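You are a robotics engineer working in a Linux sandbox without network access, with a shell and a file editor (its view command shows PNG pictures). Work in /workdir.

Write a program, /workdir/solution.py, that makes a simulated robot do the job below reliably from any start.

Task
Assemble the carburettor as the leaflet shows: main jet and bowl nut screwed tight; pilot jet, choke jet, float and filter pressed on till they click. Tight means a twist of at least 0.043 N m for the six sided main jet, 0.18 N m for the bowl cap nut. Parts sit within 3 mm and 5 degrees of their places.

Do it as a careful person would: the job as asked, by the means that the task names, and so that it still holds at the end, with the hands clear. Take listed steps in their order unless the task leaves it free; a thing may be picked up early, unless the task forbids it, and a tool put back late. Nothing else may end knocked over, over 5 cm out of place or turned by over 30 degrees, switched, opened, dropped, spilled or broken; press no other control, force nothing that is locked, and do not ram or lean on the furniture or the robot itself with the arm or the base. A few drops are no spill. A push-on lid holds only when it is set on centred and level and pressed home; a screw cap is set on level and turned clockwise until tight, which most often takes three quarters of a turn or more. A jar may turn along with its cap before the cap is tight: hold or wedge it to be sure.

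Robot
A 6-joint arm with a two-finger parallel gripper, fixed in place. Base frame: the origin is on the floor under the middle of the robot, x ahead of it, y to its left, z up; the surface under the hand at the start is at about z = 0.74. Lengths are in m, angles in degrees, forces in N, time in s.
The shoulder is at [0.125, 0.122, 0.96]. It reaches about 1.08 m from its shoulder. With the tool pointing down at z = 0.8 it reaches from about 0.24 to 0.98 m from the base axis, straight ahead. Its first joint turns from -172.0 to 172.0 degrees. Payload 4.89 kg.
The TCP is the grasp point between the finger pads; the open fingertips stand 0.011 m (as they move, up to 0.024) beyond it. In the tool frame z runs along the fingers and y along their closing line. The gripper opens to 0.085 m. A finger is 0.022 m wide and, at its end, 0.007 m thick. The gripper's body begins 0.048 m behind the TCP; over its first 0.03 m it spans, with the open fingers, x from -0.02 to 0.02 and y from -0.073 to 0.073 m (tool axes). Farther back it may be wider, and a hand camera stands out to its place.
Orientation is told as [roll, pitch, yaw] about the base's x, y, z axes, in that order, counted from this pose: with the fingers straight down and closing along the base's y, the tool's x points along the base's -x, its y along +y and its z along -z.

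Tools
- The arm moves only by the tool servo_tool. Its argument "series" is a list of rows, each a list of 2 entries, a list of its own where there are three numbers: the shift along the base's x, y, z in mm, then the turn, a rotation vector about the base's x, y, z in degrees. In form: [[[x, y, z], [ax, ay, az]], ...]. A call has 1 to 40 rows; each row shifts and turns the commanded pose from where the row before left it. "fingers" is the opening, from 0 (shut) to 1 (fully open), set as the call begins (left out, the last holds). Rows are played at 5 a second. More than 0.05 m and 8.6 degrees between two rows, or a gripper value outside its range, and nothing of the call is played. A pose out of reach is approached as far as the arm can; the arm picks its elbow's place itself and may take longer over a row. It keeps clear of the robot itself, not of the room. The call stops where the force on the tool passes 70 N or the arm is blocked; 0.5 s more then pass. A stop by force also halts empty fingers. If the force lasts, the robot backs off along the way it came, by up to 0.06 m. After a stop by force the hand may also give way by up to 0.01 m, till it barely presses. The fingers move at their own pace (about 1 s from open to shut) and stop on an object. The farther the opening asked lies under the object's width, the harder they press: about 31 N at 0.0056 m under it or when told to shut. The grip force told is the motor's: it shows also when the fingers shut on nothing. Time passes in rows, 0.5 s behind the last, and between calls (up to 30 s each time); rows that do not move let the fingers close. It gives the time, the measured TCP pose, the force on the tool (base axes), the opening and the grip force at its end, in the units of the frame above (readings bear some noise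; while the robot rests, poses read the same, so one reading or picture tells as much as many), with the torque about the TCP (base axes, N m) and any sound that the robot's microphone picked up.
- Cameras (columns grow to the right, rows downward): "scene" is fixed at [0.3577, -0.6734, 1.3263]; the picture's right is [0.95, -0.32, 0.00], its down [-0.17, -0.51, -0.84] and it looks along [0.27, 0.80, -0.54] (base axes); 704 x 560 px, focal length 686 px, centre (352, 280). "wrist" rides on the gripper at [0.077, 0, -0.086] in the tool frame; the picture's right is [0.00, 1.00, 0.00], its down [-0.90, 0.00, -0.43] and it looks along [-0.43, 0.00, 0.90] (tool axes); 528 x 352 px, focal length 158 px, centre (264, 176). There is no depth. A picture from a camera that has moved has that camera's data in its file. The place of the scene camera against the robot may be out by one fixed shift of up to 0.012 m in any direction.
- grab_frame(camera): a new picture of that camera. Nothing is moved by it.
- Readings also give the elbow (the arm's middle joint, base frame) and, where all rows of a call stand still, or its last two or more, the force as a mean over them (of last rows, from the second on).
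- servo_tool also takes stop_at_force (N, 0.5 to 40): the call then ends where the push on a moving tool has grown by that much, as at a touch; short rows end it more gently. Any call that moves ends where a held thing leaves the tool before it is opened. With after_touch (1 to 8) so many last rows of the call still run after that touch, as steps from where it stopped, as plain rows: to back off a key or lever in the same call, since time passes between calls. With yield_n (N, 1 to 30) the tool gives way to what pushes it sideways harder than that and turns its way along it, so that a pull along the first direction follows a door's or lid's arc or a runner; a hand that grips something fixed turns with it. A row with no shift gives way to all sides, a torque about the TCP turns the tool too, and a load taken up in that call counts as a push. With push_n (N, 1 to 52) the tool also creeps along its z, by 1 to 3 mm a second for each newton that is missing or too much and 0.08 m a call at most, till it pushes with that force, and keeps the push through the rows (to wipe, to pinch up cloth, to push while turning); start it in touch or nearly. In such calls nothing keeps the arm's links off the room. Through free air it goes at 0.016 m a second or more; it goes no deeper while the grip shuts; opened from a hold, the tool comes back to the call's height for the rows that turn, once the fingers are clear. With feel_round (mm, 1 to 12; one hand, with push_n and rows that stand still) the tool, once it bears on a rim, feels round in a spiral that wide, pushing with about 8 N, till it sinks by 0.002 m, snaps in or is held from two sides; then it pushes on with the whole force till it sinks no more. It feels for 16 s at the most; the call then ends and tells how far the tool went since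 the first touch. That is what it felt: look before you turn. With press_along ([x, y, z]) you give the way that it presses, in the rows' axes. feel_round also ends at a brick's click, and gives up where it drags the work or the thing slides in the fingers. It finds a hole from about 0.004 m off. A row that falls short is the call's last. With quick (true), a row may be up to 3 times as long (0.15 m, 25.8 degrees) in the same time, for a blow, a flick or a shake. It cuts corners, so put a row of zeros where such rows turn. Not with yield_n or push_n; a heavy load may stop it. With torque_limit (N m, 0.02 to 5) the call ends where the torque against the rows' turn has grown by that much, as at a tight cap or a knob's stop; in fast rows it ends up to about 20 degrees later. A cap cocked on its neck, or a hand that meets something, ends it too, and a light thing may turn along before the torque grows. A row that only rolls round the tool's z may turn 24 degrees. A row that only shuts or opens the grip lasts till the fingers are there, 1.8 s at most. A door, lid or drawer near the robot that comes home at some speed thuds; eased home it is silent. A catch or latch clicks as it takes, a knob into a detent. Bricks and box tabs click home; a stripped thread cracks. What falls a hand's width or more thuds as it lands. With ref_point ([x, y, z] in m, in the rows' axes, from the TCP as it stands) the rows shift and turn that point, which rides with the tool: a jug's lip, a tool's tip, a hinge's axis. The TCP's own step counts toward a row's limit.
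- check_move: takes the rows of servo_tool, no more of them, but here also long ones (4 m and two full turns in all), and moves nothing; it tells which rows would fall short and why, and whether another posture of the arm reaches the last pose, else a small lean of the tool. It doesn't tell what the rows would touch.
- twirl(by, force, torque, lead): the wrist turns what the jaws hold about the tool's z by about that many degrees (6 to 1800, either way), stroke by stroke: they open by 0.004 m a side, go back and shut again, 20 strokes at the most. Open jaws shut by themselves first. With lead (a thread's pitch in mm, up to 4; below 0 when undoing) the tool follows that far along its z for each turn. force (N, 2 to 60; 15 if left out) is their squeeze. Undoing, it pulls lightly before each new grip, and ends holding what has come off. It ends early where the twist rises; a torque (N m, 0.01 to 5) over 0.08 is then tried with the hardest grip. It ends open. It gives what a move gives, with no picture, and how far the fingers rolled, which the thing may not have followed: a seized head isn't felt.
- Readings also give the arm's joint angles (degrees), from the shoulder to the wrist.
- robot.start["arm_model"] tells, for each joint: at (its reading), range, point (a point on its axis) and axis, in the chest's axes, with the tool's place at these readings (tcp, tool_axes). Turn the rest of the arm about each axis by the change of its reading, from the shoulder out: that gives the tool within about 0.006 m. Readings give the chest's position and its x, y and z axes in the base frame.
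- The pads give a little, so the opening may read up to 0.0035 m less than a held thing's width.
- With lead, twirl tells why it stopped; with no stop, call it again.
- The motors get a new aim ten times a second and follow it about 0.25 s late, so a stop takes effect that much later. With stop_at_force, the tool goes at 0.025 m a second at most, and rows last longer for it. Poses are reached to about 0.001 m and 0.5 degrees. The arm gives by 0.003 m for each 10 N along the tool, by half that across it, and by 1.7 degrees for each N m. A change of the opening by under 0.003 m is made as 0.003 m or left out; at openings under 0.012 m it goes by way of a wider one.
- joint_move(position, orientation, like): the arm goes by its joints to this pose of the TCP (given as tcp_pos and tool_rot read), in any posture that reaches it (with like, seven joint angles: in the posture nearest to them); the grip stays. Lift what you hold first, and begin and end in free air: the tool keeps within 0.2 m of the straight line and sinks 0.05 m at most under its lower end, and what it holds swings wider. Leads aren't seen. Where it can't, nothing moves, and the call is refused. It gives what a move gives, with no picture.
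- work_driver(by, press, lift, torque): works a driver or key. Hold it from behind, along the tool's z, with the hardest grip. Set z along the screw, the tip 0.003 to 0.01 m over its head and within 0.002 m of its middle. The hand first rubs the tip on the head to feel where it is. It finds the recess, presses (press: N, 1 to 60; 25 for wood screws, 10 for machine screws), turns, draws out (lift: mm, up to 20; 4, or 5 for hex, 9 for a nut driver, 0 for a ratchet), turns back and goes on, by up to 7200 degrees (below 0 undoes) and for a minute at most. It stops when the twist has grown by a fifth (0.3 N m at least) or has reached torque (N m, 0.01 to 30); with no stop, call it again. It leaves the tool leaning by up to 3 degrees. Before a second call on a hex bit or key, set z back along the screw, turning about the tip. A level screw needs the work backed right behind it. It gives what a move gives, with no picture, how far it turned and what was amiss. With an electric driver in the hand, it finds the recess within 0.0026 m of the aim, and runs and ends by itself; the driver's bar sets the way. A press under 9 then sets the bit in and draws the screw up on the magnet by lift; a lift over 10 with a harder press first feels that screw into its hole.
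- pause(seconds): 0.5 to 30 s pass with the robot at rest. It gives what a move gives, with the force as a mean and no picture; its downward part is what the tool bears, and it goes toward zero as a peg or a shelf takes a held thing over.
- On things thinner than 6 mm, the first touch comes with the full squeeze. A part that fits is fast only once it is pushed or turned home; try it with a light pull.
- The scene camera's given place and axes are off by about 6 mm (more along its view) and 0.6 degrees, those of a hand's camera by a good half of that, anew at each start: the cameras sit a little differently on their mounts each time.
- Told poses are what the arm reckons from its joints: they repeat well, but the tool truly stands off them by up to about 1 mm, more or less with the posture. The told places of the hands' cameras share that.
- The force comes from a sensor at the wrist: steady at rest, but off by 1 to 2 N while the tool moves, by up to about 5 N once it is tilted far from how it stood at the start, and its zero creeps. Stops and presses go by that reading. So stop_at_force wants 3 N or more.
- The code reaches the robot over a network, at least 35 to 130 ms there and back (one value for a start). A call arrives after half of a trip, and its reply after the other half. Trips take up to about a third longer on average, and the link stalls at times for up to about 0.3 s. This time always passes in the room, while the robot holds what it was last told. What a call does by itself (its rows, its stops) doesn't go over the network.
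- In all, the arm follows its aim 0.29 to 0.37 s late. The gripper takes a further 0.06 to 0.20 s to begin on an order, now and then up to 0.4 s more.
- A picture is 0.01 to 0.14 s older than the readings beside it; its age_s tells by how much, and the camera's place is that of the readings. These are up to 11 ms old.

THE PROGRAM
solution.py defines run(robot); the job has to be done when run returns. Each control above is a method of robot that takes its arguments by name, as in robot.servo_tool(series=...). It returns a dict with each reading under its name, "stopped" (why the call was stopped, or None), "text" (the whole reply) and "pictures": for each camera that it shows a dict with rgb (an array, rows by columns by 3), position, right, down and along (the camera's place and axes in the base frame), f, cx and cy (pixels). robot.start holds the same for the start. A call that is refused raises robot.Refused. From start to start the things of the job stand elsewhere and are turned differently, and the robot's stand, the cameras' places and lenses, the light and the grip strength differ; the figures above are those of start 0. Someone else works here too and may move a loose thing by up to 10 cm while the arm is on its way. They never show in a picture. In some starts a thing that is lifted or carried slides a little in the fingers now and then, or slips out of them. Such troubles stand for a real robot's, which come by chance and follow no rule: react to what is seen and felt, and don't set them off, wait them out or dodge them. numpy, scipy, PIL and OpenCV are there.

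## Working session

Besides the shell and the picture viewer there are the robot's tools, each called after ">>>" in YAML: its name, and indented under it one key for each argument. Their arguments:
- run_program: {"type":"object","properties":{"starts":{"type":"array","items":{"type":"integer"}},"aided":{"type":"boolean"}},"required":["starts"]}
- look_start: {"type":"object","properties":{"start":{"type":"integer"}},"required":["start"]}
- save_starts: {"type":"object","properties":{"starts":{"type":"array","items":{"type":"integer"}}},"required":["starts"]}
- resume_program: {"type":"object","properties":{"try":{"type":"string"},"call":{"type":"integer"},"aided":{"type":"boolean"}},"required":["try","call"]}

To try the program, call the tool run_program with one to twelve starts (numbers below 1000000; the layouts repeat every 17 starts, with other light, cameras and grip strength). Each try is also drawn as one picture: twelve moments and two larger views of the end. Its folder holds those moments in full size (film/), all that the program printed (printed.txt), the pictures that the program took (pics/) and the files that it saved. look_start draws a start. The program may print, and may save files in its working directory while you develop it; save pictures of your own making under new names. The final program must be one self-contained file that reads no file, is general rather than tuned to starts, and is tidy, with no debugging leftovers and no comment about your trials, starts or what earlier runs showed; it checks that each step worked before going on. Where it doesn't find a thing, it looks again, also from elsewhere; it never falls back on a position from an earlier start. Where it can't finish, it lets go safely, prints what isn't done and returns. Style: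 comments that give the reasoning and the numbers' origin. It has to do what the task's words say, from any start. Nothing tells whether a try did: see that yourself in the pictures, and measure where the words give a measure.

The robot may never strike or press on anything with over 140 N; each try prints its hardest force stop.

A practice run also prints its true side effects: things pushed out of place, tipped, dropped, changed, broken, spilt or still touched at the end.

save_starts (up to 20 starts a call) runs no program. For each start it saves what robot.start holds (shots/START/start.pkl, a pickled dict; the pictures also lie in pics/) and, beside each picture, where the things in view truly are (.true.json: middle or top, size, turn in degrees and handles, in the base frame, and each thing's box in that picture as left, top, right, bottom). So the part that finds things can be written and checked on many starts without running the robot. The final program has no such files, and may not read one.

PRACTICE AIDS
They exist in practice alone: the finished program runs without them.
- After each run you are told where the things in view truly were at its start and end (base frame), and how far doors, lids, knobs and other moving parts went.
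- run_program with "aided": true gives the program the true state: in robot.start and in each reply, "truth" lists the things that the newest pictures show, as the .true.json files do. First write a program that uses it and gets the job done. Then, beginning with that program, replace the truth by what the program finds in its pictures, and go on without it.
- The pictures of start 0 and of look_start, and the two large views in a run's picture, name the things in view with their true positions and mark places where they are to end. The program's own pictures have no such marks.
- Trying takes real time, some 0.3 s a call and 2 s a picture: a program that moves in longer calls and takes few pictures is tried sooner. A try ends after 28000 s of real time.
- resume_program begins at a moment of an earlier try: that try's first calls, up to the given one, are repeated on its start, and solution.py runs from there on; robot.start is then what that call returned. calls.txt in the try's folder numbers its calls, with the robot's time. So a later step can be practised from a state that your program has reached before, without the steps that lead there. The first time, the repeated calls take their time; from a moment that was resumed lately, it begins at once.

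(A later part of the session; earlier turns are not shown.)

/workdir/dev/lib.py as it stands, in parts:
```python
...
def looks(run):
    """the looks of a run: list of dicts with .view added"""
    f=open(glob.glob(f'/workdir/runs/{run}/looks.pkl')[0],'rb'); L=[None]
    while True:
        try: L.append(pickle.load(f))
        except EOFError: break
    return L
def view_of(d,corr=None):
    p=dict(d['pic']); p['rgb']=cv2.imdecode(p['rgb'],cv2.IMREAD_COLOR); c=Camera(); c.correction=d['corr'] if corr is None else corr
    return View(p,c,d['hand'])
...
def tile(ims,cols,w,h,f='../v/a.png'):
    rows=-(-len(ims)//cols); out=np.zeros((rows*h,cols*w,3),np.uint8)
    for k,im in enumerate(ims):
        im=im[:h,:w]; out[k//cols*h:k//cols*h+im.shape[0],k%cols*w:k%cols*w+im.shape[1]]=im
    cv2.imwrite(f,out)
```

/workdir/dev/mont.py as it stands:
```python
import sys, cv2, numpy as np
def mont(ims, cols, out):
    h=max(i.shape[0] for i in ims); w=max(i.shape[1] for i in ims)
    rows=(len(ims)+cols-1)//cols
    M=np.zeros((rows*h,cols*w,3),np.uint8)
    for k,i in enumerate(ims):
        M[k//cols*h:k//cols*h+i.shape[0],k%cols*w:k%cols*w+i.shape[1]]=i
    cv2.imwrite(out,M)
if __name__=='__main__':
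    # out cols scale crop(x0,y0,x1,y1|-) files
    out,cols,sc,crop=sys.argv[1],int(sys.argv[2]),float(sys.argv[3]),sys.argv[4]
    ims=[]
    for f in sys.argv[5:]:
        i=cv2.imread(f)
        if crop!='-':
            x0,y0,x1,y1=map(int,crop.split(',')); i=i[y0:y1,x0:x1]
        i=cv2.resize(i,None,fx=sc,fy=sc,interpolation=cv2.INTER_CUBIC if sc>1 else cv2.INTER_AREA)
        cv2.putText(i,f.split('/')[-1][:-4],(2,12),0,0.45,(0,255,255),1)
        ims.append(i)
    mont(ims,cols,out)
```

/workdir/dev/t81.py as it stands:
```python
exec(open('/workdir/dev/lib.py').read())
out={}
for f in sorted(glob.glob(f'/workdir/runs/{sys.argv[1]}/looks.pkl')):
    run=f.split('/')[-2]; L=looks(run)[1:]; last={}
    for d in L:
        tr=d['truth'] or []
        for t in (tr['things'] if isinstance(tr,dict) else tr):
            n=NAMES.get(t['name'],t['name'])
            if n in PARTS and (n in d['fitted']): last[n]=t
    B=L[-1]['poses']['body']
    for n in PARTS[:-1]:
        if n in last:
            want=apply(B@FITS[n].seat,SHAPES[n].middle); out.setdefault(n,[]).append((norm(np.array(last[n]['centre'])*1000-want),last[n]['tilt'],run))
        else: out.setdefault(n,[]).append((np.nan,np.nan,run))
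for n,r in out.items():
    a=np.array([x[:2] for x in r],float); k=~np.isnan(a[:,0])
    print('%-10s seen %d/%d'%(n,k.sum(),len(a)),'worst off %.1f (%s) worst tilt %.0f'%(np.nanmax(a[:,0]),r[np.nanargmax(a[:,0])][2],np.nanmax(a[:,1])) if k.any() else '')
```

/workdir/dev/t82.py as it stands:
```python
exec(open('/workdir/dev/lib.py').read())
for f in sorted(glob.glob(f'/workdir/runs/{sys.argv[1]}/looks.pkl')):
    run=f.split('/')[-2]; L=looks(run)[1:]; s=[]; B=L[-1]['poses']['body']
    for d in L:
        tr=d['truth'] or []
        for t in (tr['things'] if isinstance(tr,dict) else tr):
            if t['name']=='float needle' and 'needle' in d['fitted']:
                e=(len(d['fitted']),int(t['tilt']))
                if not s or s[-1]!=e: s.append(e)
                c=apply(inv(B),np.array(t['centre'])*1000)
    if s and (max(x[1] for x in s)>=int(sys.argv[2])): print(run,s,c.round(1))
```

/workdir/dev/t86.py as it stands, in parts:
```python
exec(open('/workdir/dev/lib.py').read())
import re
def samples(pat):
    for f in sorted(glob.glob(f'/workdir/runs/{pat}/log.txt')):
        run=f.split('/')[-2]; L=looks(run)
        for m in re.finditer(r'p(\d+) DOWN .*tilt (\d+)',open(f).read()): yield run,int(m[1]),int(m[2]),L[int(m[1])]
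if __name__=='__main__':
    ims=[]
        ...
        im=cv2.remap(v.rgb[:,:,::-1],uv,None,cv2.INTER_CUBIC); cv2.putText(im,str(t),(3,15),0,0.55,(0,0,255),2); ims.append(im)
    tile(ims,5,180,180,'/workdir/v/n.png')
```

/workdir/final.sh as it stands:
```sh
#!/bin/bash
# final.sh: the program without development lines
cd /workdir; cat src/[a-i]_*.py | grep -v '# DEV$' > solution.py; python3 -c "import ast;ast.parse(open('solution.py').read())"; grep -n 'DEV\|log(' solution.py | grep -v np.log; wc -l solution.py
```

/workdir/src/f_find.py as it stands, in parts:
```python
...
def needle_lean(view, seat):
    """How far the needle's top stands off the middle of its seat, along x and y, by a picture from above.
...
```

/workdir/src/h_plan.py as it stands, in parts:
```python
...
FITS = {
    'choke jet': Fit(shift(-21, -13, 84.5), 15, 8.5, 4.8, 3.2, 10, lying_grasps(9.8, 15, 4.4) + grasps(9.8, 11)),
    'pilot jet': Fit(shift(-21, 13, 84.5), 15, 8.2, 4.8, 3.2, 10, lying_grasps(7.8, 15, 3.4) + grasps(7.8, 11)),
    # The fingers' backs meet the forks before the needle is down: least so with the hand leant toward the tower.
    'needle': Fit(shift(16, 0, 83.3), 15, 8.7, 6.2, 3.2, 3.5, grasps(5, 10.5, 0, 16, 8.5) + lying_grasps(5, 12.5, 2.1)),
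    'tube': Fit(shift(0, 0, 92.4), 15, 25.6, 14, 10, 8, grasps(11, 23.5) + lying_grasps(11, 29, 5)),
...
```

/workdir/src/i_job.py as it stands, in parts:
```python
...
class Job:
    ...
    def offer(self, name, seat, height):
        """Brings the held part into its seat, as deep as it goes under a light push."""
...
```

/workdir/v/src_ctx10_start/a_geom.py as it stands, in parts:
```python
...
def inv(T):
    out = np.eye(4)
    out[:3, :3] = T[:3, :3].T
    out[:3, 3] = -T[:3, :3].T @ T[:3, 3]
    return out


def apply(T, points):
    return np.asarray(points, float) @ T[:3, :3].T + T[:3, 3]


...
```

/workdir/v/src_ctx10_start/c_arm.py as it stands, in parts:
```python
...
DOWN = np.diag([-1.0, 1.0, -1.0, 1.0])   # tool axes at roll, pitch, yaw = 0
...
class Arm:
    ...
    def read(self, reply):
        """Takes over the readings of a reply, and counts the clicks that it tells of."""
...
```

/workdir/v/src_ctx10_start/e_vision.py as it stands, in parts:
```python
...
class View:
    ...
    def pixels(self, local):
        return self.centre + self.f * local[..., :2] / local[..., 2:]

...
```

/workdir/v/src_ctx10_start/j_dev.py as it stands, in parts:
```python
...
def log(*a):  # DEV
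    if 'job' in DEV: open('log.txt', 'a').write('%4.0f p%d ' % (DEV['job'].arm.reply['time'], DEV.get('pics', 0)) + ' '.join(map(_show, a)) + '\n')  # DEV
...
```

```bash
cd /workdir && cat > dev/t88.py <<'E'
import re,glob,sys
for f in sorted(glob.glob(f'/workdir/runs/{sys.argv[1]}/log.txt')):
    out=[]
    for l in open(f):
        if m:=re.search(r'LEAN \S+ (\S+)(?:.*tilt (\d+))?',l): out.append(f'{m[1]}/{m[2]}')
        elif 'DRAG' in l: out.append('|')
        elif m:=re.search(r'offer needle (\S+) (\S+) <\S+,(\S+)\|',l): out.append(f'offer({m[1]},{m[2]}):{m[3]}')
        elif 'TROUBLE' in l and ('needle' in l or 'lean' in l): out.append('['+l.split('TROUBLE')[1].strip()+']')
    print(f.split('/')[-2],*out)
E
python3 dev/t88.py '072_*'
```

```text
072_start193 offer(0.00,0):3.1 0.75/0 | 0.56/0 | 0.71/0 | 0.79/0 | 0.50/0 | 1.25/9 0.90/0 0.71/0
072_start195 offer(0.00,0):2.3 0.00/0 | 2.37/11 0.00/0 | 2.50/11 0.00/0 | 0.00/0 | 0.00/0 | 2.46/10 0.00/0
072_start196 offer(0.00,0):3.2 0.56/0 | 1.35/7 0.56/0 | 2.25/11 0.00/0 | 1.35/7 0.25/0 | 1.77/6 0.25/0 | 2.02/10 0.25/0
072_start197 offer(0.00,0):2.7 0.00/0 | 0.75/0 | 2.46/11 0.71/0 | 0.00/0 | 1.68/9 0.90/0 1.75/8 0.00/2 | 0.00/0
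072_start198 offer(0.00,0):2.9 0.00/0 | 0.00/0 | 0.00/0 | 0.00/0 | 1.77/6 0.50/0 | 0.35/0
072_start199 offer(0.00,0):2.0 0.35/0 | 2.50/12 0.50/0 | 0.56/0 | 1.12/6 0.56/0 | 0.56/0 | 0.35/0
072_start200 offer(0.00,0):3.6 0.00/0 | 0.00/0 | 1.77/5 0.00/0 | 0.00/0 | 0.00/0 | 0.00/0
072_start201 offer(0.00,0):3.5 0.00/0 | 1.52/7 0.56/0 | 0.00/0 | 0.00/0 | 1.25/7 0.00/0 | 0.00/0
```

```bash
cd /workdir && cat > dev/t89.py <<'E'
exec(open('/workdir/dev/lib.py').read())
import re
def samples(pat):
    for f in sorted(glob.glob(f'/workdir/runs/{pat}/log.txt')):
        run=f.split('/')[-2]; L=looks(run)
        for m in re.finditer(r'p(\d+) (?:DOWN|LEAN) .*tilt (\d+)',open(f).read()): yield run,int(m[1]),int(m[2]),L[int(m[1])]
if __name__=='__main__':
    ims=[]
    for run,p,t,d in samples(sys.argv[1]):
        v=view_of(d); B=d['poses']['body']; seat=B@FITS['needle'].seat
        g=np.mgrid[-7:7:0.1,-7:7:0.1]; pts=seat[:3,3]+np.c_[g[1].ravel(),-g[0].ravel(),np.full(g[0].size,8.7)]
        uv=v.pixels(apply(inv(v.pose),pts)).reshape(140,140,2).astype(np.float32)
        im=cv2.remap(v.rgb[:,:,::-1],uv,None,cv2.INTER_CUBIC); l=needle_lean(v,seat)
        cv2.putText(im,'%d %.1f,%.1f'%(t,*l),(3,12),0,0.45,(0,0,255),1); ims.append(im)
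    tile(ims[:42],7,140,140,'/workdir/v/n.png')
E
python3 dev/t89.py '072_start19[3679]'
```

```text
(no output)
```

View /workdir/v/n.png

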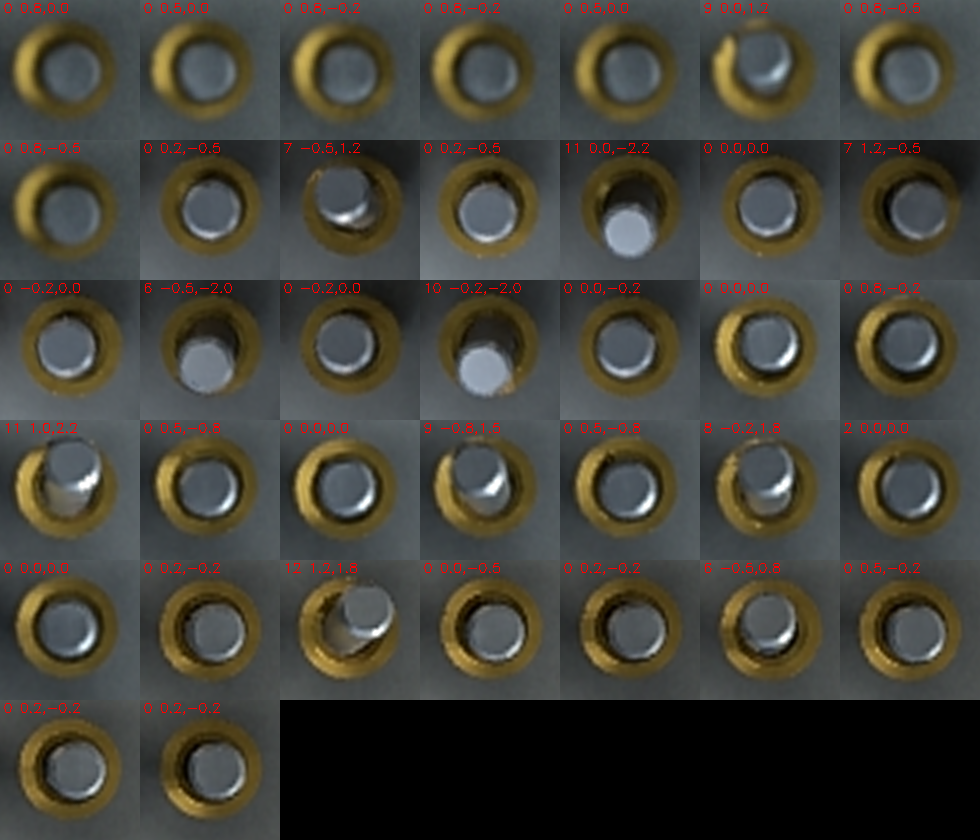

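```bash
cd /workdir && sed -n 1,24p src/a_geom.py; ./final.sh; awk 'length>120' solution.py; cp solution.py v/final_b_candidate.py; ./build.sh src/[a-j]_*.py
```

```text
"""Assembles the carburettor in the leaflet's order.

The wrist camera finds the body and the parts by fitting solid models to the colours and edges in its
pictures. Each part is found anew just before its turn, taken by a grasp that leaves the hand room both
where it lies and at its seat, offered to the seat under a light push, and pressed or screwed home.
A step counts as done only when its click is heard, its twist or height is felt, or the part is seen
in its place. After a mishap the part is looked for again and taken from wherever it is.
"""
from contextlib import suppress
from functools import cache, cached_property
from itertools import islice, product
from typing import NamedTuple

import cv2
import numpy as np
from scipy import ndimage
from scipy.spatial import ConvexHull, cKDTree
from scipy.spatial.transform import Rotation


# ---------------------------------------------------------------------------
# Poses: 4 x 4 matrices in the base frame unless told otherwise; lengths in mm, angles in degrees.
# ---------------------------------------------------------------------------

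2283 solution.py
            # A millimetre deeper, the pad bears on it with 3 N. Its foot is at the far wall, so it goes past the middle.
```

>>> run_program:
  starts: [202,203,204,205,206,207,208,209,210,212,213,214]
  aided: true

```text
start 202: the program ran to its end; ended at 977 s after 421 calls; force stops 0; side effects: none; picture: runs/073_start202/film.png
truly, at the start (base frame, m): float needle middle [0.637, 0.29, 0.748], turned -33.0 degrees; emulsion tube middle [0.508, -0.019, 0.756], turned 170.0 degrees; bowl gasket middle [0.527, -0.16, 0.755], turned -83.0 degrees; drilled float bowl middle [0.623, -0.116, 0.756], turned -62.0 degrees; fibre washer middle [0.54, 0.116, 0.758], turned -90.0 degrees; pilot jet middle [0.523, 0.041, 0.744], turned -90.0 degrees; choke jet middle [0.414, -0.022, 0.745], turned 158.0 degrees; six sided main jet middle [0.477, -0.035, 0.744], turned 174.0 degrees; twin float middle [0.659, 0.133, 0.749], turned 148.0 degrees; bowl cap nut middle [0.51, -0.339, 0.751], turned -72.0 degrees; fuel filter middle [0.706, -0.037, 0.751], turned 102.0 degrees; jet block middle [0.515, 0.161, 0.748], turned -90.0 degrees; carburettor leaflet middle [0.852, 0.061, 0.873], turned -89.0 degrees; ribbed board middle [0.527, -0.16, 0.747], turned -83.0 degrees
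truly, at the end (base frame, m): bowl gasket middle [0.6, 0.01, 0.821], turned -90.0 degrees; drilled float bowl middle [0.6, 0.01, 0.837], turned -90.0 degrees; bowl cap nut middle [0.6, 0.01, 0.866], turned -29.0 degrees; fuel filter middle [0.626, -0.04, 0.84], turned -60.0 degrees; ribbed board middle [0.527, -0.16, 0.747], turned -83.0 degrees; carburettor leaflet middle [0.852, 0.061, 0.873], turned -89.0 degrees; peg block middle [0.64, -0.26, 0.748], turned -90.0 degrees; jet block middle [0.515, 0.161, 0.748], turned -90.0 degrees; fifteen amp fuse middle [0.607, -0.39, 0.759], turned -90.0 degrees; ten amp fuse middle [0.553, -0.39, 0.759], turned -90.0 degrees; twenty amp fuse middle [0.607, -0.42, 0.759], turned -90.0 degrees; thirty amp fuse middle [0.553, -0.42, 0.759], turned -90.0 degrees; slotted block middle [0.58, -0.435, 0.748], turned -90.0 degrees; fifteen amp fuse middle [0.607, -0.45, 0.759], turned -90.0 degrees; ten amp fuse middle [0.553, -0.45, 0.759], turned -90.0 degrees
The carburettor is assembled.

start 203: the program ran to its end; ended at 1029 s after 407 calls; force stops 0; side effects: none; picture: runs/073_start203/film.png
truly, at the start (base frame, m): float needle middle [0.624, 0.286, 0.748], turned -100.0 degrees; emulsion tube middle [0.638, -0.005, 0.756], turned -116.0 degrees; bowl gasket middle [0.608, -0.194, 0.755], turned -94.0 degrees; drilled float bowl middle [0.755, -0.205, 0.756], turned 157.0 degrees; fibre washer middle [0.685, 0.112, 0.758], turned -83.0 degrees; pilot jet middle [0.805, 0.009, 0.744], turned 2.0 degrees; choke jet middle [0.75, 0.244, 0.745], turned -8.0 degrees; six sided main jet middle [0.757, 0.161, 0.744], turned 79.0 degrees; twin float middle [0.581, 0.027, 0.749], turned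 76.0 degrees; bowl cap nut middle [0.575, -0.08, 0.751], turned 65.0 degrees; fuel filter middle [0.651, -0.301, 0.751], turned 61.0 degrees; ribbed board middle [0.608, -0.194, 0.747], turned -94.0 degrees; ten amp fuse middle [0.653, -0.44, 0.759], turned -90.0 degrees; thirty amp fuse middle [0.653, -0.47, 0.759], turned -90.0 degrees; fifteen amp fuse middle [0.707, -0.44, 0.759], turned -90.0 degrees; peg block middle [0.74, -0.31, 0.748], turned -90.0 degrees
truly, at the end (base frame, m): bowl gasket middle [0.7, -0.04, 0.821], turned -90.0 degrees; drilled float bowl middle [0.7, -0.04, 0.837], turned -90.0 degrees; bowl cap nut middle [0.7, -0.04, 0.866], turned 91.0 degrees; fuel filter middle [0.726, -0.09, 0.84], turned -60.0 degrees; ribbed board middle [0.608, -0.194, 0.747], turned -94.0 degrees; carburettor leaflet middle [0.966, -0.078, 0.873], turned -90.0 degrees; peg block middle [0.74, -0.31, 0.748], turned -90.0 degrees; jet block middle [0.655, 0.153, 0.748], turned -83.0 degrees; fifteen amp fuse middle [0.707, -0.44, 0.759], turned -90.0 degrees; ten amp fuse middle [0.653, -0.44, 0.759], turned -90.0 degrees; twenty amp fuse middle [0.707, -0.47, 0.759], turned -90.0 degrees; thirty amp fuse middle [0.653, -0.47, 0.759], turned -90.0 degrees; slotted block middle [0.68, -0.485, 0.748], turned -90.0 degrees; fifteen amp fuse middle [0.707, -0.5, 0.759], turned -90.0 degrees; ten amp fuse middle [0.653, -0.5, 0.759], turned -90.0 degrees
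The carburettor is assembled.

start 204: the program ran to its end; ended at 1130 s after 475 calls; force stops 0; side effects: none; picture: runs/073_start204/film.png
truly, at the start (base frame, m): float needle middle [0.62, -0.171, 0.748], turned 69.0 degrees; emulsion tube middle [0.758, -0.099, 0.756], turned -44.0 degrees; bowl gasket middle [0.638, -0.254, 0.755], turned -113.0 degrees; drilled float bowl middle [0.547, -0.055, 0.756], turned 2.0 degrees; fibre washer middle [0.637, 0.098, 0.758], turned -92.0 degrees; pilot jet middle [0.654, -0.159, 0.744], turned -40.0 degrees; choke jet middle [0.608, -0.018, 0.745], turned -142.0 degrees; six sided main jet middle [0.716, 0.134, 0.744], turned -11.0 degrees; twin float middle [0.74, 0.241, 0.749], turned 53.0 degrees; bowl cap nut middle [0.725, -0.173, 0.751], turned -139.0 degrees; fuel filter middle [0.623, -0.069, 0.751], turned -137.0 degrees; ribbed board middle [0.638, -0.254, 0.747], turned -113.0 degrees; peg block middle [0.74, -0.31, 0.748], turned -90.0 degrees
truly, at the end (base frame, m): bowl gasket middle [0.7, -0.04, 0.821], turned -90.0 degrees; drilled float bowl middle [0.7, -0.039, 0.837], turned 91.0 degrees; fibre washer middle [0.7, -0.04, 0.854], turned -107.0 degrees; bowl cap nut middle [0.7, -0.04, 0.866], turned -151.0 degrees; fuel filter middle [0.726, -0.09, 0.84], turned -115.0 degrees; ribbed board middle [0.638, -0.254, 0.747], turned -113.0 degrees; carburettor leaflet middle [0.904, 0.051, 0.873], turned -91.0 degrees; peg block middle [0.74, -0.31, 0.748], turned -90.0 degrees; jet block middle [0.614, 0.144, 0.748], turned -92.0 degrees; slotted block middle [0.68, -0.485, 0.748], turned -90.0 degrees
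washer: it does not go into its place
The carburettor is assembled.

start 205: the program ran to its end; ended at 1381 s after 514 calls; force stops 0; side effects: none; picture: runs/073_start205/film.png
truly, at the start (base frame, m): float needle middle [0.796, 0.18, 0.748], turned 136.0 degrees; emulsion tube middle [0.833, 0.175, 0.756], turned 50.0 degrees; bowl gasket middle [0.668, -0.132, 0.755], turned -79.0 degrees; drilled float bowl middle [0.767, -0.065, 0.756], turned -55.0 degrees; fibre washer middle [0.653, 0.259, 0.758], turned -73.0 degrees; pilot jet middle [0.824, 0.082, 0.744], turned 16.0 degrees; choke jet middle [0.637, 0.052, 0.745], turned 177.0 degrees; six sided main jet middle [0.831, 0.002, 0.744], turned 63.0 degrees; twin float middle [0.537, 0.122, 0.749], turned 82.0 degrees; bowl cap nut middle [0.564, -0.031, 0.751], turned 45.0 degrees; fuel filter middle [0.555, -0.199, 0.751], turned -131.0 degrees; jet block middle [0.616, 0.295, 0.748], turned -73.0 degrees
truly, at the end (base frame, m): emulsion tube middle [0.833, 0.175, 0.756], turned 50.0 degrees; bowl gasket middle [0.668, -0.132, 0.755], turned -79.0 degrees; drilled float bowl middle [0.767, -0.065, 0.756], turned -55.0 degrees; fibre washer middle [0.653, 0.259, 0.758], turned -73.0 degrees; pilot jet middle [0.679, 0.073, 0.835], turned 66.0 degrees; choke jet middle [0.679, 0.047, 0.835], turned -110.0 degrees; six sided main jet middle [0.831, 0.002, 0.744], turned 63.0 degrees; twin float middle [0.537, 0.122, 0.749], turned 82.0 degrees; bowl cap nut middle [0.564, -0.031, 0.751], turned 45.0 degrees; fuel filter middle [0.555, -0.199, 0.751], turned -131.0 degrees; five amp fuse middle [0.707, -0.43, 0.759], turned -90.0 degrees; fifteen amp fuse middle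 [0.707, -0.4, 0.759], turned -90.0 degrees; twenty amp fuse middle [0.707, -0.37, 0.759], turned -90.0 degrees; ten amp fuse middle [0.653, -0.4, 0.759], turned -90.0 degrees; slotted block middle [0.68, -0.385, 0.748], turned -90.0 degrees; thirty amp fuse middle [0.653, -0.37, 0.759], turned -90.0 degrees
needle: it slipped out of the fingers
needle: it is not felt in its place
needle: the hand has no room to take it
needle: it was moved
needle: it was moved
needle: the fingers met something above it
needle: the fingers met something above it
needle: the fingers met something above it
needle: the fingers met something above it
needle: the fingers met something above it
needle: the fingers met something above it
needle: the fingers did not close on it
Not fitted: needle, tube, main jet, float, gasket, bowl, washer, nut, filter

start 206: the program ran to its end; ended at 935 s after 386 calls; force stops 0; side effects: none; picture: runs/073_start206/film.png
truly, at the start (base frame, m): float needle middle [0.829, 0.287, 0.748], turned 38.0 degrees; emulsion tube middle [0.799, 0.244, 0.756], turned 70.0 degrees; bowl gasket middle [0.736, -0.092, 0.755], turned -104.0 degrees; drilled float bowl middle [0.572, -0.117, 0.756], turned -155.0 degrees; fibre washer middle [0.677, 0.214, 0.758], turned -99.0 degrees; pilot jet middle [0.855, 0.047, 0.744], turned 99.0 degrees; choke jet middle [0.662, 0.147, 0.745], turned -87.0 degrees; six sided main jet middle [0.658, -0.03, 0.744], turned -72.0 degrees; twin float middle [0.772, 0.373, 0.749], turned 65.0 degrees; bowl cap nut middle [0.646, 0.102, 0.751], turned 28.0 degrees; fuel filter middle [0.834, -0.054, 0.751], turned 135.0 degrees; ten amp fuse middle [0.703, -0.34, 0.759], turned -90.0 degrees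; thirty amp fuse middle [0.703, -0.37, 0.759], turned -90.0 degrees; ten amp fuse middle [0.703, -0.4, 0.759], turned -90.0 degrees; fifteen amp fuse middle [0.757, -0.34, 0.759], turned -90.0 degrees; ribbed board middle [0.736, -0.092, 0.747], turned -104.0 degrees
truly, at the end (base frame, m): bowl gasket middle [0.75, 0.06, 0.821], turned -90.0 degrees; drilled float bowl middle [0.75, 0.06, 0.837], turned -90.0 degrees; bowl cap nut middle [0.75, 0.06, 0.866], turned 44.0 degrees; fuel filter middle [0.776, 0.01, 0.84], turned -76.0 degrees; ribbed board middle [0.736, -0.092, 0.747], turned -104.0 degrees; carburettor leaflet middle [1.021, 0.082, 0.873], turned -76.0 degrees; peg block middle [0.79, -0.21, 0.748], turned -90.0 degrees; jet block middle [0.659, 0.262, 0.748], turned -99.0 degrees; fifteen amp fuse middle [0.757, -0.34, 0.759], turned -90.0 degrees; ten amp fuse middle [0.703, -0.34, 0.759], turned -90.0 degrees; twenty amp fuse middle [0.757, -0.37, 0.759], turned -90.0 degrees; thirty amp fuse middle [0.703, -0.37, 0.759], turned -90.0 degrees; slotted block middle [0.73, -0.385, 0.748], turned -90.0 degrees; fifteen amp fuse middle [0.757, -0.4, 0.759], turned -90.0 degrees; ten amp fuse middle [0.703, -0.4, 0.759], turned -90.0 degrees
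The carburettor is assembled.

start 207: the program ran to its end; ended at 1087 s after 446 calls; force stops 0; side effects: none; picture: runs/073_start207/film.png
truly, at the start (base frame, m): float needle middle [0.606, -0.033, 0.748], turned -65.0 degrees; emulsion tube middle [0.789, -0.114, 0.756], turned -12.0 degrees; bowl gasket middle [0.55, -0.119, 0.755], turned -101.0 degrees; drilled float bowl middle [0.758, -0.212, 0.756], turned -109.0 degrees; fibre washer middle [0.66, 0.069, 0.758], turned -95.0 degrees; pilot jet middle [0.778, 0.138, 0.744], turned 49.0 degrees; choke jet middle [0.753, 0.062, 0.745], turned 164.0 degrees; six sided main jet middle [0.81, -0.067, 0.744], turned 180.0 degrees; twin float middle [0.533, 0.072, 0.749], turned 100.0 degrees; bowl cap nut middle [0.595, -0.33, 0.751], turned 46.0 degrees; fuel filter middle [0.639, -0.298, 0.751], turned 171.0 degrees; ten amp fuse middle [0.653, -0.44, 0.759], turned -90.0 degrees; peg block middle [0.687, -0.312, 0.748], turned -110.0 degrees; ribbed board middle [0.55, -0.119, 0.747], turned -101.0 degrees; thirty amp fuse middle [0.653, -0.47, 0.759], turned -90.0 degrees; fifteen amp fuse middle [0.707, -0.44, 0.759], turned -90.0 degrees
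truly, at the end (base frame, m): bowl gasket middle [0.7, -0.039, 0.821], turned -90.0 degrees; drilled float bowl middle [0.7, -0.039, 0.837], turned -90.0 degrees; bowl cap nut middle [0.7, -0.04, 0.866], turned 30.0 degrees; fuel filter middle [0.726, -0.09, 0.84], turned -162.0 degrees; carburettor leaflet middle [0.947, -0.122, 0.873], turned -91.0 degrees; ribbed board middle [0.55, -0.119, 0.747], turned -101.0 degrees; peg block middle [0.687, -0.312, 0.748], turned -110.0 degrees; jet block middle [0.64, 0.116, 0.748], turned -95.0 degrees; fifteen amp fuse middle [0.707, -0.44, 0.759], turned -90.0 degrees; ten amp fuse middle [0.653, -0.44, 0.759], turned -90.0 degrees; twenty amp fuse middle [0.707, -0.47, 0.759], turned -90.0 degrees; thirty amp fuse middle [0.653, -0.47, 0.759], turned -90.0 degrees; slotted block middle [0.68, -0.485, 0.748], turned -90.0 degrees; fifteen amp fuse middle [0.707, -0.5, 0.759], turned -90.0 degrees; ten amp fuse middle [0.653, -0.5, 0.759], turned -90.0 degrees
filter: it does not go into its place
The carburettor is assembled.

start 208: the program ran to its end; ended at 938 s after 386 calls; force stops 0; side effects: none; picture: runs/073_start208/film.png
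truly, at the start (base frame, m): emulsion tube middle [0.471, 0.149, 0.756], turned -100.0 degrees; bowl gasket middle [0.557, -0.122, 0.755], turned -62.0 degrees; drilled float bowl middle [0.664, -0.09, 0.756], turned 77.0 degrees; fibre washer middle [0.642, 0.173, 0.758], turned -91.0 degrees; pilot jet middle [0.755, 0.311, 0.744], turned -99.0 degrees; choke jet middle [0.555, 0.1, 0.745], turned 41.0 degrees; six sided main jet middle [0.603, 0.319, 0.744], turned -116.0 degrees; twin float middle [0.717, 0.211, 0.749], turned -35.0 degrees; bowl cap nut middle [0.834, -0.171, 0.751], turned 145.0 degrees; fuel filter middle [0.523, -0.191, 0.751], turned 0.0 degrees; ribbed board middle [0.557, -0.122, 0.747], turned -62.0 degrees; jet block middle [0.618, 0.219, 0.748], turned -91.0 degrees
truly, at the end (base frame, m): bowl gasket middle [0.65, 0.061, 0.821], turned -90.0 degrees; drilled float bowl middle [0.65, 0.06, 0.837], turned 90.0 degrees; bowl cap nut middle [0.65, 0.06, 0.866], turned 146.0 degrees; fuel filter middle [0.676, 0.01, 0.84], turned -67.0 degrees; ribbed board middle [0.557, -0.122, 0.747], turned -62.0 degrees; carburettor leaflet middle [0.922, 0.114, 0.873], turned -92.0 degrees; peg block middle [0.69, -0.21, 0.748], turned -90.0 degrees; jet block middle [0.618, 0.219, 0.748], turned -91.0 degrees; fifteen amp fuse middle [0.657, -0.34, 0.759], turned -90.0 degrees; ten amp fuse middle [0.603, -0.34, 0.759], turned -90.0 degrees; twenty amp fuse middle [0.657, -0.37, 0.759], turned -90.0 degrees; thirty amp fuse middle [0.603, -0.37, 0.759], turned -90.0 degrees; slotted block middle [0.63, -0.385, 0.748], turned -90.0 degrees; fifteen amp fuse middle [0.657, -0.4, 0.759], turned -90.0 degrees
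The carburettor is assembled.

start 209: the program ran to its end; ended at 896 s after 394 calls; force stops 0; side effects: none; picture: runs/073_start209/film.png
truly, at the start (base frame, m): emulsion tube middle [0.729, 0.017, 0.756], turned 70.0 degrees; bowl gasket middle [0.541, -0.14, 0.755], turned -99.0 degrees; drilled float bowl middle [0.73, -0.211, 0.756], turned 101.0 degrees; fibre washer middle [0.608, 0.15, 0.758], turned -84.0 degrees; pilot jet middle [0.496, 0.044, 0.744], turned 86.0 degrees; choke jet middle [0.527, 0.017, 0.745], turned -107.0 degrees; six sided main jet middle [0.571, 0.269, 0.744], turned -148.0 degrees; twin float middle [0.753, 0.197, 0.749], turned -84.0 degrees; bowl cap nut middle [0.5, -0.279, 0.751], turned 23.0 degrees; fuel filter middle [0.621, -0.299, 0.751], turned 125.0 degrees; jet block middle [0.578, 0.192, 0.748], turned -84.0 degrees
truly, at the end (base frame, m): bowl gasket middle [0.65, -0.04, 0.821], turned -90.0 degrees; drilled float bowl middle [0.65, -0.04, 0.837], turned 90.0 degrees; fibre washer middle [0.65, -0.041, 0.854], turned -98.0 degrees; bowl cap nut middle [0.65, -0.04, 0.866], turned 28.0 degrees; fuel filter middle [0.676, -0.09, 0.84], turned -104.0 degrees; ribbed board middle [0.541, -0.14, 0.747], turned -99.0 degrees; carburettor leaflet middle [0.919, 0.006, 0.873], turned -87.0 degrees; peg block middle [0.673, -0.342, 0.748], turned -86.0 degrees; jet block middle [0.578, 0.192, 0.748], turned -84.0 degrees; fifteen amp fuse middle [0.657, -0.44, 0.759], turned -90.0 degrees; ten amp fuse middle [0.603, -0.44, 0.759], turned -90.0 degrees; twenty amp fuse middle [0.657, -0.47, 0.759], turned -90.0 degrees; thirty amp fuse middle [0.603, -0.47, 0.759], turned -90.0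 degrees; slotted block middle [0.63, -0.485, 0.748], turned -90.0 degrees; fifteen amp fuse middle [0.657, -0.5, 0.759], turned -90.0 degrees; ten amp fuse middle [0.603, -0.5, 0.759], turned -90.0 degrees
The carburettor is assembled.

start 210: the program ran to its end; ended at 987 s after 407 calls; force stops 0; side effects: none; picture: runs/073_start210/film.png
truly, at the start (base frame, m): float needle middle [0.78, -0.267, 0.748], turned 25.0 degrees; emulsion tube middle [0.603, 0.069, 0.756], turned -5.0 degrees; bowl gasket middle [0.659, -0.329, 0.755], turned -99.0 degrees; drilled float bowl middle [0.598, -0.136, 0.756], turned -129.0 degrees; fibre washer middle [0.746, 0.048, 0.758], turned -93.0 degrees; pilot jet middle [0.844, -0.181, 0.744], turned -98.0 degrees; choke jet middle [0.695, -0.045, 0.745], turned -145.0 degrees; six sided main jet middle [0.68, -0.006, 0.744], turned -102.0 degrees; twin float middle [0.841, 0.01, 0.749], turned -139.0 degrees; bowl cap nut middle [0.6, -0.405, 0.751], turned -43.0 degrees; fuel filter middle [0.82, -0.504, 0.751], turned 171.0 degrees; ribbed board middle [0.659, -0.329, 0.747], turned -99.0 degrees
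truly, at the end (base frame, m): bowl gasket middle [0.75, -0.14, 0.821], turned -90.0 degrees; drilled float bowl middle [0.75, -0.14, 0.837], turned -90.0 degrees; bowl cap nut middle [0.75, -0.14, 0.866], turned -30.0 degrees; fuel filter middle [0.776, -0.19, 0.84], turned -110.0 degrees; ribbed board middle [0.659, -0.329, 0.747], turned -99.0 degrees; carburettor leaflet middle [1.016, -0.159, 0.873], turned -87.0 degrees; peg block middle [0.79, -0.41, 0.748], turned -90.0 degrees; jet block middle [0.723, 0.094, 0.748], turned -93.0 degrees; fifteen amp fuse middle [0.757, -0.54, 0.759], turned -90.0 degrees; ten amp fuse middle [0.703, -0.54, 0.759], turned -90.0 degrees; twenty amp fuse middle [0.757, -0.57, 0.759], turned -90.0 degrees; thirty amp fuse middle [0.703, -0.57, 0.759], turned -90.0 degrees; slotted block middle [0.73, -0.585, 0.748], turned -90.0 degrees
The carburettor is assembled.

start 212: the program ran to its end; ended at 1142 s after 480 calls; force stops 0; side effects: none; picture: runs/073_start212/film.png
truly, at the start (base frame, m): float needle middle [0.408, 0.174, 0.748], turned 118.0 degrees; emulsion tube middle [0.702, 0.057, 0.756], turned -37.0 degrees; bowl gasket middle [0.647, -0.185, 0.755], turned -100.0 degrees; drilled float bowl middle [0.773, -0.303, 0.756], turned 99.0 degrees; fibre washer middle [0.547, 0.07, 0.758], turned -75.0 degrees; pilot jet middle [0.681, 0.211, 0.744], turned 85.0 degrees; choke jet middle [0.522, -0.158, 0.745], turned 151.0 degrees; six sided main jet middle [0.704, -0.043, 0.744], turned 67.0 degrees; twin float middle [0.627, 0.119, 0.749], turned 88.0 degrees; bowl cap nut middle [0.579, -0.306, 0.751], turned 130.0 degrees; fuel filter middle [0.412, -0.123, 0.751],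 turned 15.0 degrees; ten amp fuse middle [0.553, -0.44, 0.759], turned -90.0 degrees; thirty amp fuse middle [0.553, -0.47, 0.759], turned -90.0 degrees; peg block middle [0.64, -0.31, 0.748], turned -90.0 degrees; fifteen amp fuse middle [0.607, -0.44, 0.759], turned -90.0 degrees; ten amp fuse middle [0.553, -0.5, 0.759], turned -90.0 degrees
truly, at the end (base frame, m): bowl gasket middle [0.6, -0.04, 0.821], turned -90.0 degrees; drilled float bowl middle [0.6, -0.04, 0.837], turned -90.0 degrees; bowl cap nut middle [0.6, -0.04, 0.866], turned 150.0 degrees; fuel filter middle [0.626, -0.09, 0.84], turned -72.0 degrees; ribbed board middle [0.647, -0.185, 0.747], turned -100.0 degrees; peg block middle [0.64, -0.31, 0.748], turned -90.0 degrees; carburettor leaflet middle [0.88, 0.016, 0.873], turned -99.0 degrees; jet block middle [0.512, 0.108, 0.748], turned -75.0 degrees; fifteen amp fuse middle [0.607, -0.44, 0.759], turned -90.0 degrees; ten amp fuse middle [0.553, -0.44, 0.759], turned -90.0 degrees; twenty amp fuse middle [0.607, -0.47, 0.759], turned -90.0 degrees; slotted block middle [0.58, -0.485, 0.748], turned -90.0 degrees; fifteen amp fuse middle [0.607, -0.5, 0.759], turned -90.0 degrees
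bowl: it slipped out of the fingers
The carburettor is assembled.

start 213: the program ran to its end; ended at 1236 s after 547 calls; force stops 0; side effects: none; picture: runs/073_start213/film.png
truly, at the start (base frame, m): float needle middle [0.671, 0.302, 0.748], turned -144.0 degrees; emulsion tube middle [0.52, -0.043, 0.756], turned 52.0 degrees; bowl gasket middle [0.606, -0.153, 0.755], turned -76.0 degrees; drilled float bowl middle [0.765, -0.163, 0.756], turned 115.0 degrees; fibre washer middle [0.606, 0.037, 0.758], turned -121.0 degrees; pilot jet middle [0.604, 0.208, 0.744], turned -66.0 degrees; choke jet middle [0.699, -0.188, 0.745], turned 61.0 degrees; six sided main jet middle [0.753, 0.293, 0.744], turned 84.0 degrees; twin float middle [0.604, 0.272, 0.749], turned 106.0 degrees; bowl cap nut middle [0.535, -0.135, 0.751], turned -116.0 degrees; fuel filter middle [0.69, -0.247, 0.751], turned -152.0 degrees; ten amp fuse middle [0.653, -0.44, 0.759], turned -90.0 degrees; thirty amp fuse middle [0.653, -0.47, 0.759], turned -90.0 degrees; ten amp fuse middle [0.653, -0.5, 0.759], turned -90.0 degrees
truly, at the end (base frame, m): bowl gasket middle [0.7, -0.04, 0.821], turned -90.0 degrees; drilled float bowl middle [0.7, -0.04, 0.837], turned 90.0 degrees; bowl cap nut middle [0.7, -0.04, 0.866], turned 56.0 degrees; fuel filter middle [0.726, -0.09, 0.84], turned -60.0 degrees; ribbed board middle [0.606, -0.153, 0.747], turned -76.0 degrees; peg block middle [0.74, -0.31, 0.748], turned -90.0 degrees; carburettor leaflet middle [0.98, 0.015, 0.873], turned -101.0 degrees; jet block middle [0.608, 0.088, 0.748], turned -121.0 degrees; fifteen amp fuse middle [0.707, -0.44, 0.759], turned -90.0 degrees; ten amp fuse middle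 [0.653, -0.44, 0.759], turned -90.0 degrees; twenty amp fuse middle [0.707, -0.47, 0.759], turned -90.0 degrees; thirty amp fuse middle [0.653, -0.47, 0.759], turned -90.0 degrees; slotted block middle [0.68, -0.485, 0.748], turned -90.0 degrees; fifteen amp fuse middle [0.707, -0.5, 0.759], turned -90.0 degrees; ten amp fuse middle [0.653, -0.5, 0.759], turned -90.0 degrees
float: it slipped out of the fingers
nut: it slipped out of the fingers
nut: it slipped out of the fingers
nut: it does not go into its place
The carburettor is assembled.

start 214: the program ran to its end; ended at 981 s after 408 calls; force stops 0; side effects: none; picture: runs/073_start214/film.png
truly, at the start (base frame, m): float needle middle [0.574, -0.187, 0.748], turned -95.0 degrees; emulsion tube middle [0.592, -0.031, 0.756], turned 61.0 degrees; bowl gasket middle [0.59, -0.279, 0.755], turned -101.0 degrees; drilled float bowl middle [0.495, -0.051, 0.756], turned 28.0 degrees; fibre washer middle [0.702, 0.069, 0.758], turned -56.0 degrees; pilot jet middle [0.573, -0.071, 0.744], turned -107.0 degrees; six sided main jet middle [0.563, -0.156, 0.744], turned -28.0 degrees; twin float middle [0.525, 0.227, 0.749], turned -156.0 degrees; bowl cap nut middle [0.659, -0.293, 0.751], turned 81.0 degrees; fuel filter middle [0.457, -0.136, 0.751], turned -173.0 degrees; jet block middle [0.656, 0.092, 0.748], turned -56.0 degrees
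truly, at the end (base frame, m): bowl gasket middle [0.65, -0.09, 0.821], turned -90.0 degrees; drilled float bowl middle [0.65, -0.09, 0.837], turned 90.0 degrees; bowl cap nut middle [0.65, -0.09, 0.866], turned 88.0 degrees; fuel filter middle [0.676, -0.14, 0.84], turned -59.0 degrees; ribbed board middle [0.59, -0.279, 0.747], turned -101.0 degrees; peg block middle [0.69, -0.36, 0.748], turned -90.0 degrees; carburettor leaflet middle [0.92, 0.0, 0.873], turned -92.0 degrees; jet block middle [0.656, 0.092, 0.748], turned -56.0 degrees
The carburettor is assembled.
```

```bash
cd /workdir && python3 dev/t88.py '073_*'; python3 dev/t81.py '073_*'; python3 dev/t82.py '073_*' 1
```

```text
073_start202 offer(0.00,0):3.4 1.12/6 1.52/8 0.00/0
073_start203 offer(0.00,0):2.8 0.35/0
073_start204 offer(0.00,0):3.2 0.71/0
073_start205 [needle it slipped out of the fingers] [needle it is not felt in its place] [needle the hand has no room to take it] [needle it was moved] [needle it was moved] [needle the fingers met something above it] [needle the fingers met something above it] [needle the fingers met something above it] [needle the fingers met something above it] [needle the fingers met something above it] [needle the fingers met something above it] [needle the fingers did not close on it]
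073_start206 offer(0.00,0):3.7 0.35/0
073_start207 offer(0.00,0):2.1 0.35/0
073_start208 offer(0.00,0):1.9 0.56/0
073_start209 offer(0.00,0):2.9 0.00/0
073_start210 offer(0.00,0):2.5 0.50/0
073_start212 offer(0.00,0):3.1 0.00/0
073_start213 offer(0.00,0):2.3 0.00/0
073_start214 offer(0.00,0):3.2 0.00/0
choke jet  seen 12/12 worst off 1.3 (073_start206) worst tilt 0
pilot jet  seen 12/12 worst off 1.3 (073_start206) worst tilt 0
needle     seen 11/12 worst off 1.4 (073_start206) worst tilt 0
tube       seen 11/12 worst off 1.2 (073_start206) worst tilt 0
main jet   seen 11/12 worst off 1.2 (073_start206) worst tilt 0
float      seen 11/12 worst off 1.1 (073_start206) worst tilt 0
gasket     seen 11/12 worst off 1.2 (073_start208) worst tilt 0
bowl       seen 11/12 worst off 1.1 (073_start206) worst tilt 0
washer     seen 11/12 worst off 1.2 (073_start213) worst tilt 0
nut        seen 11/12 worst off 1.2 (073_start206) worst tilt 0
```

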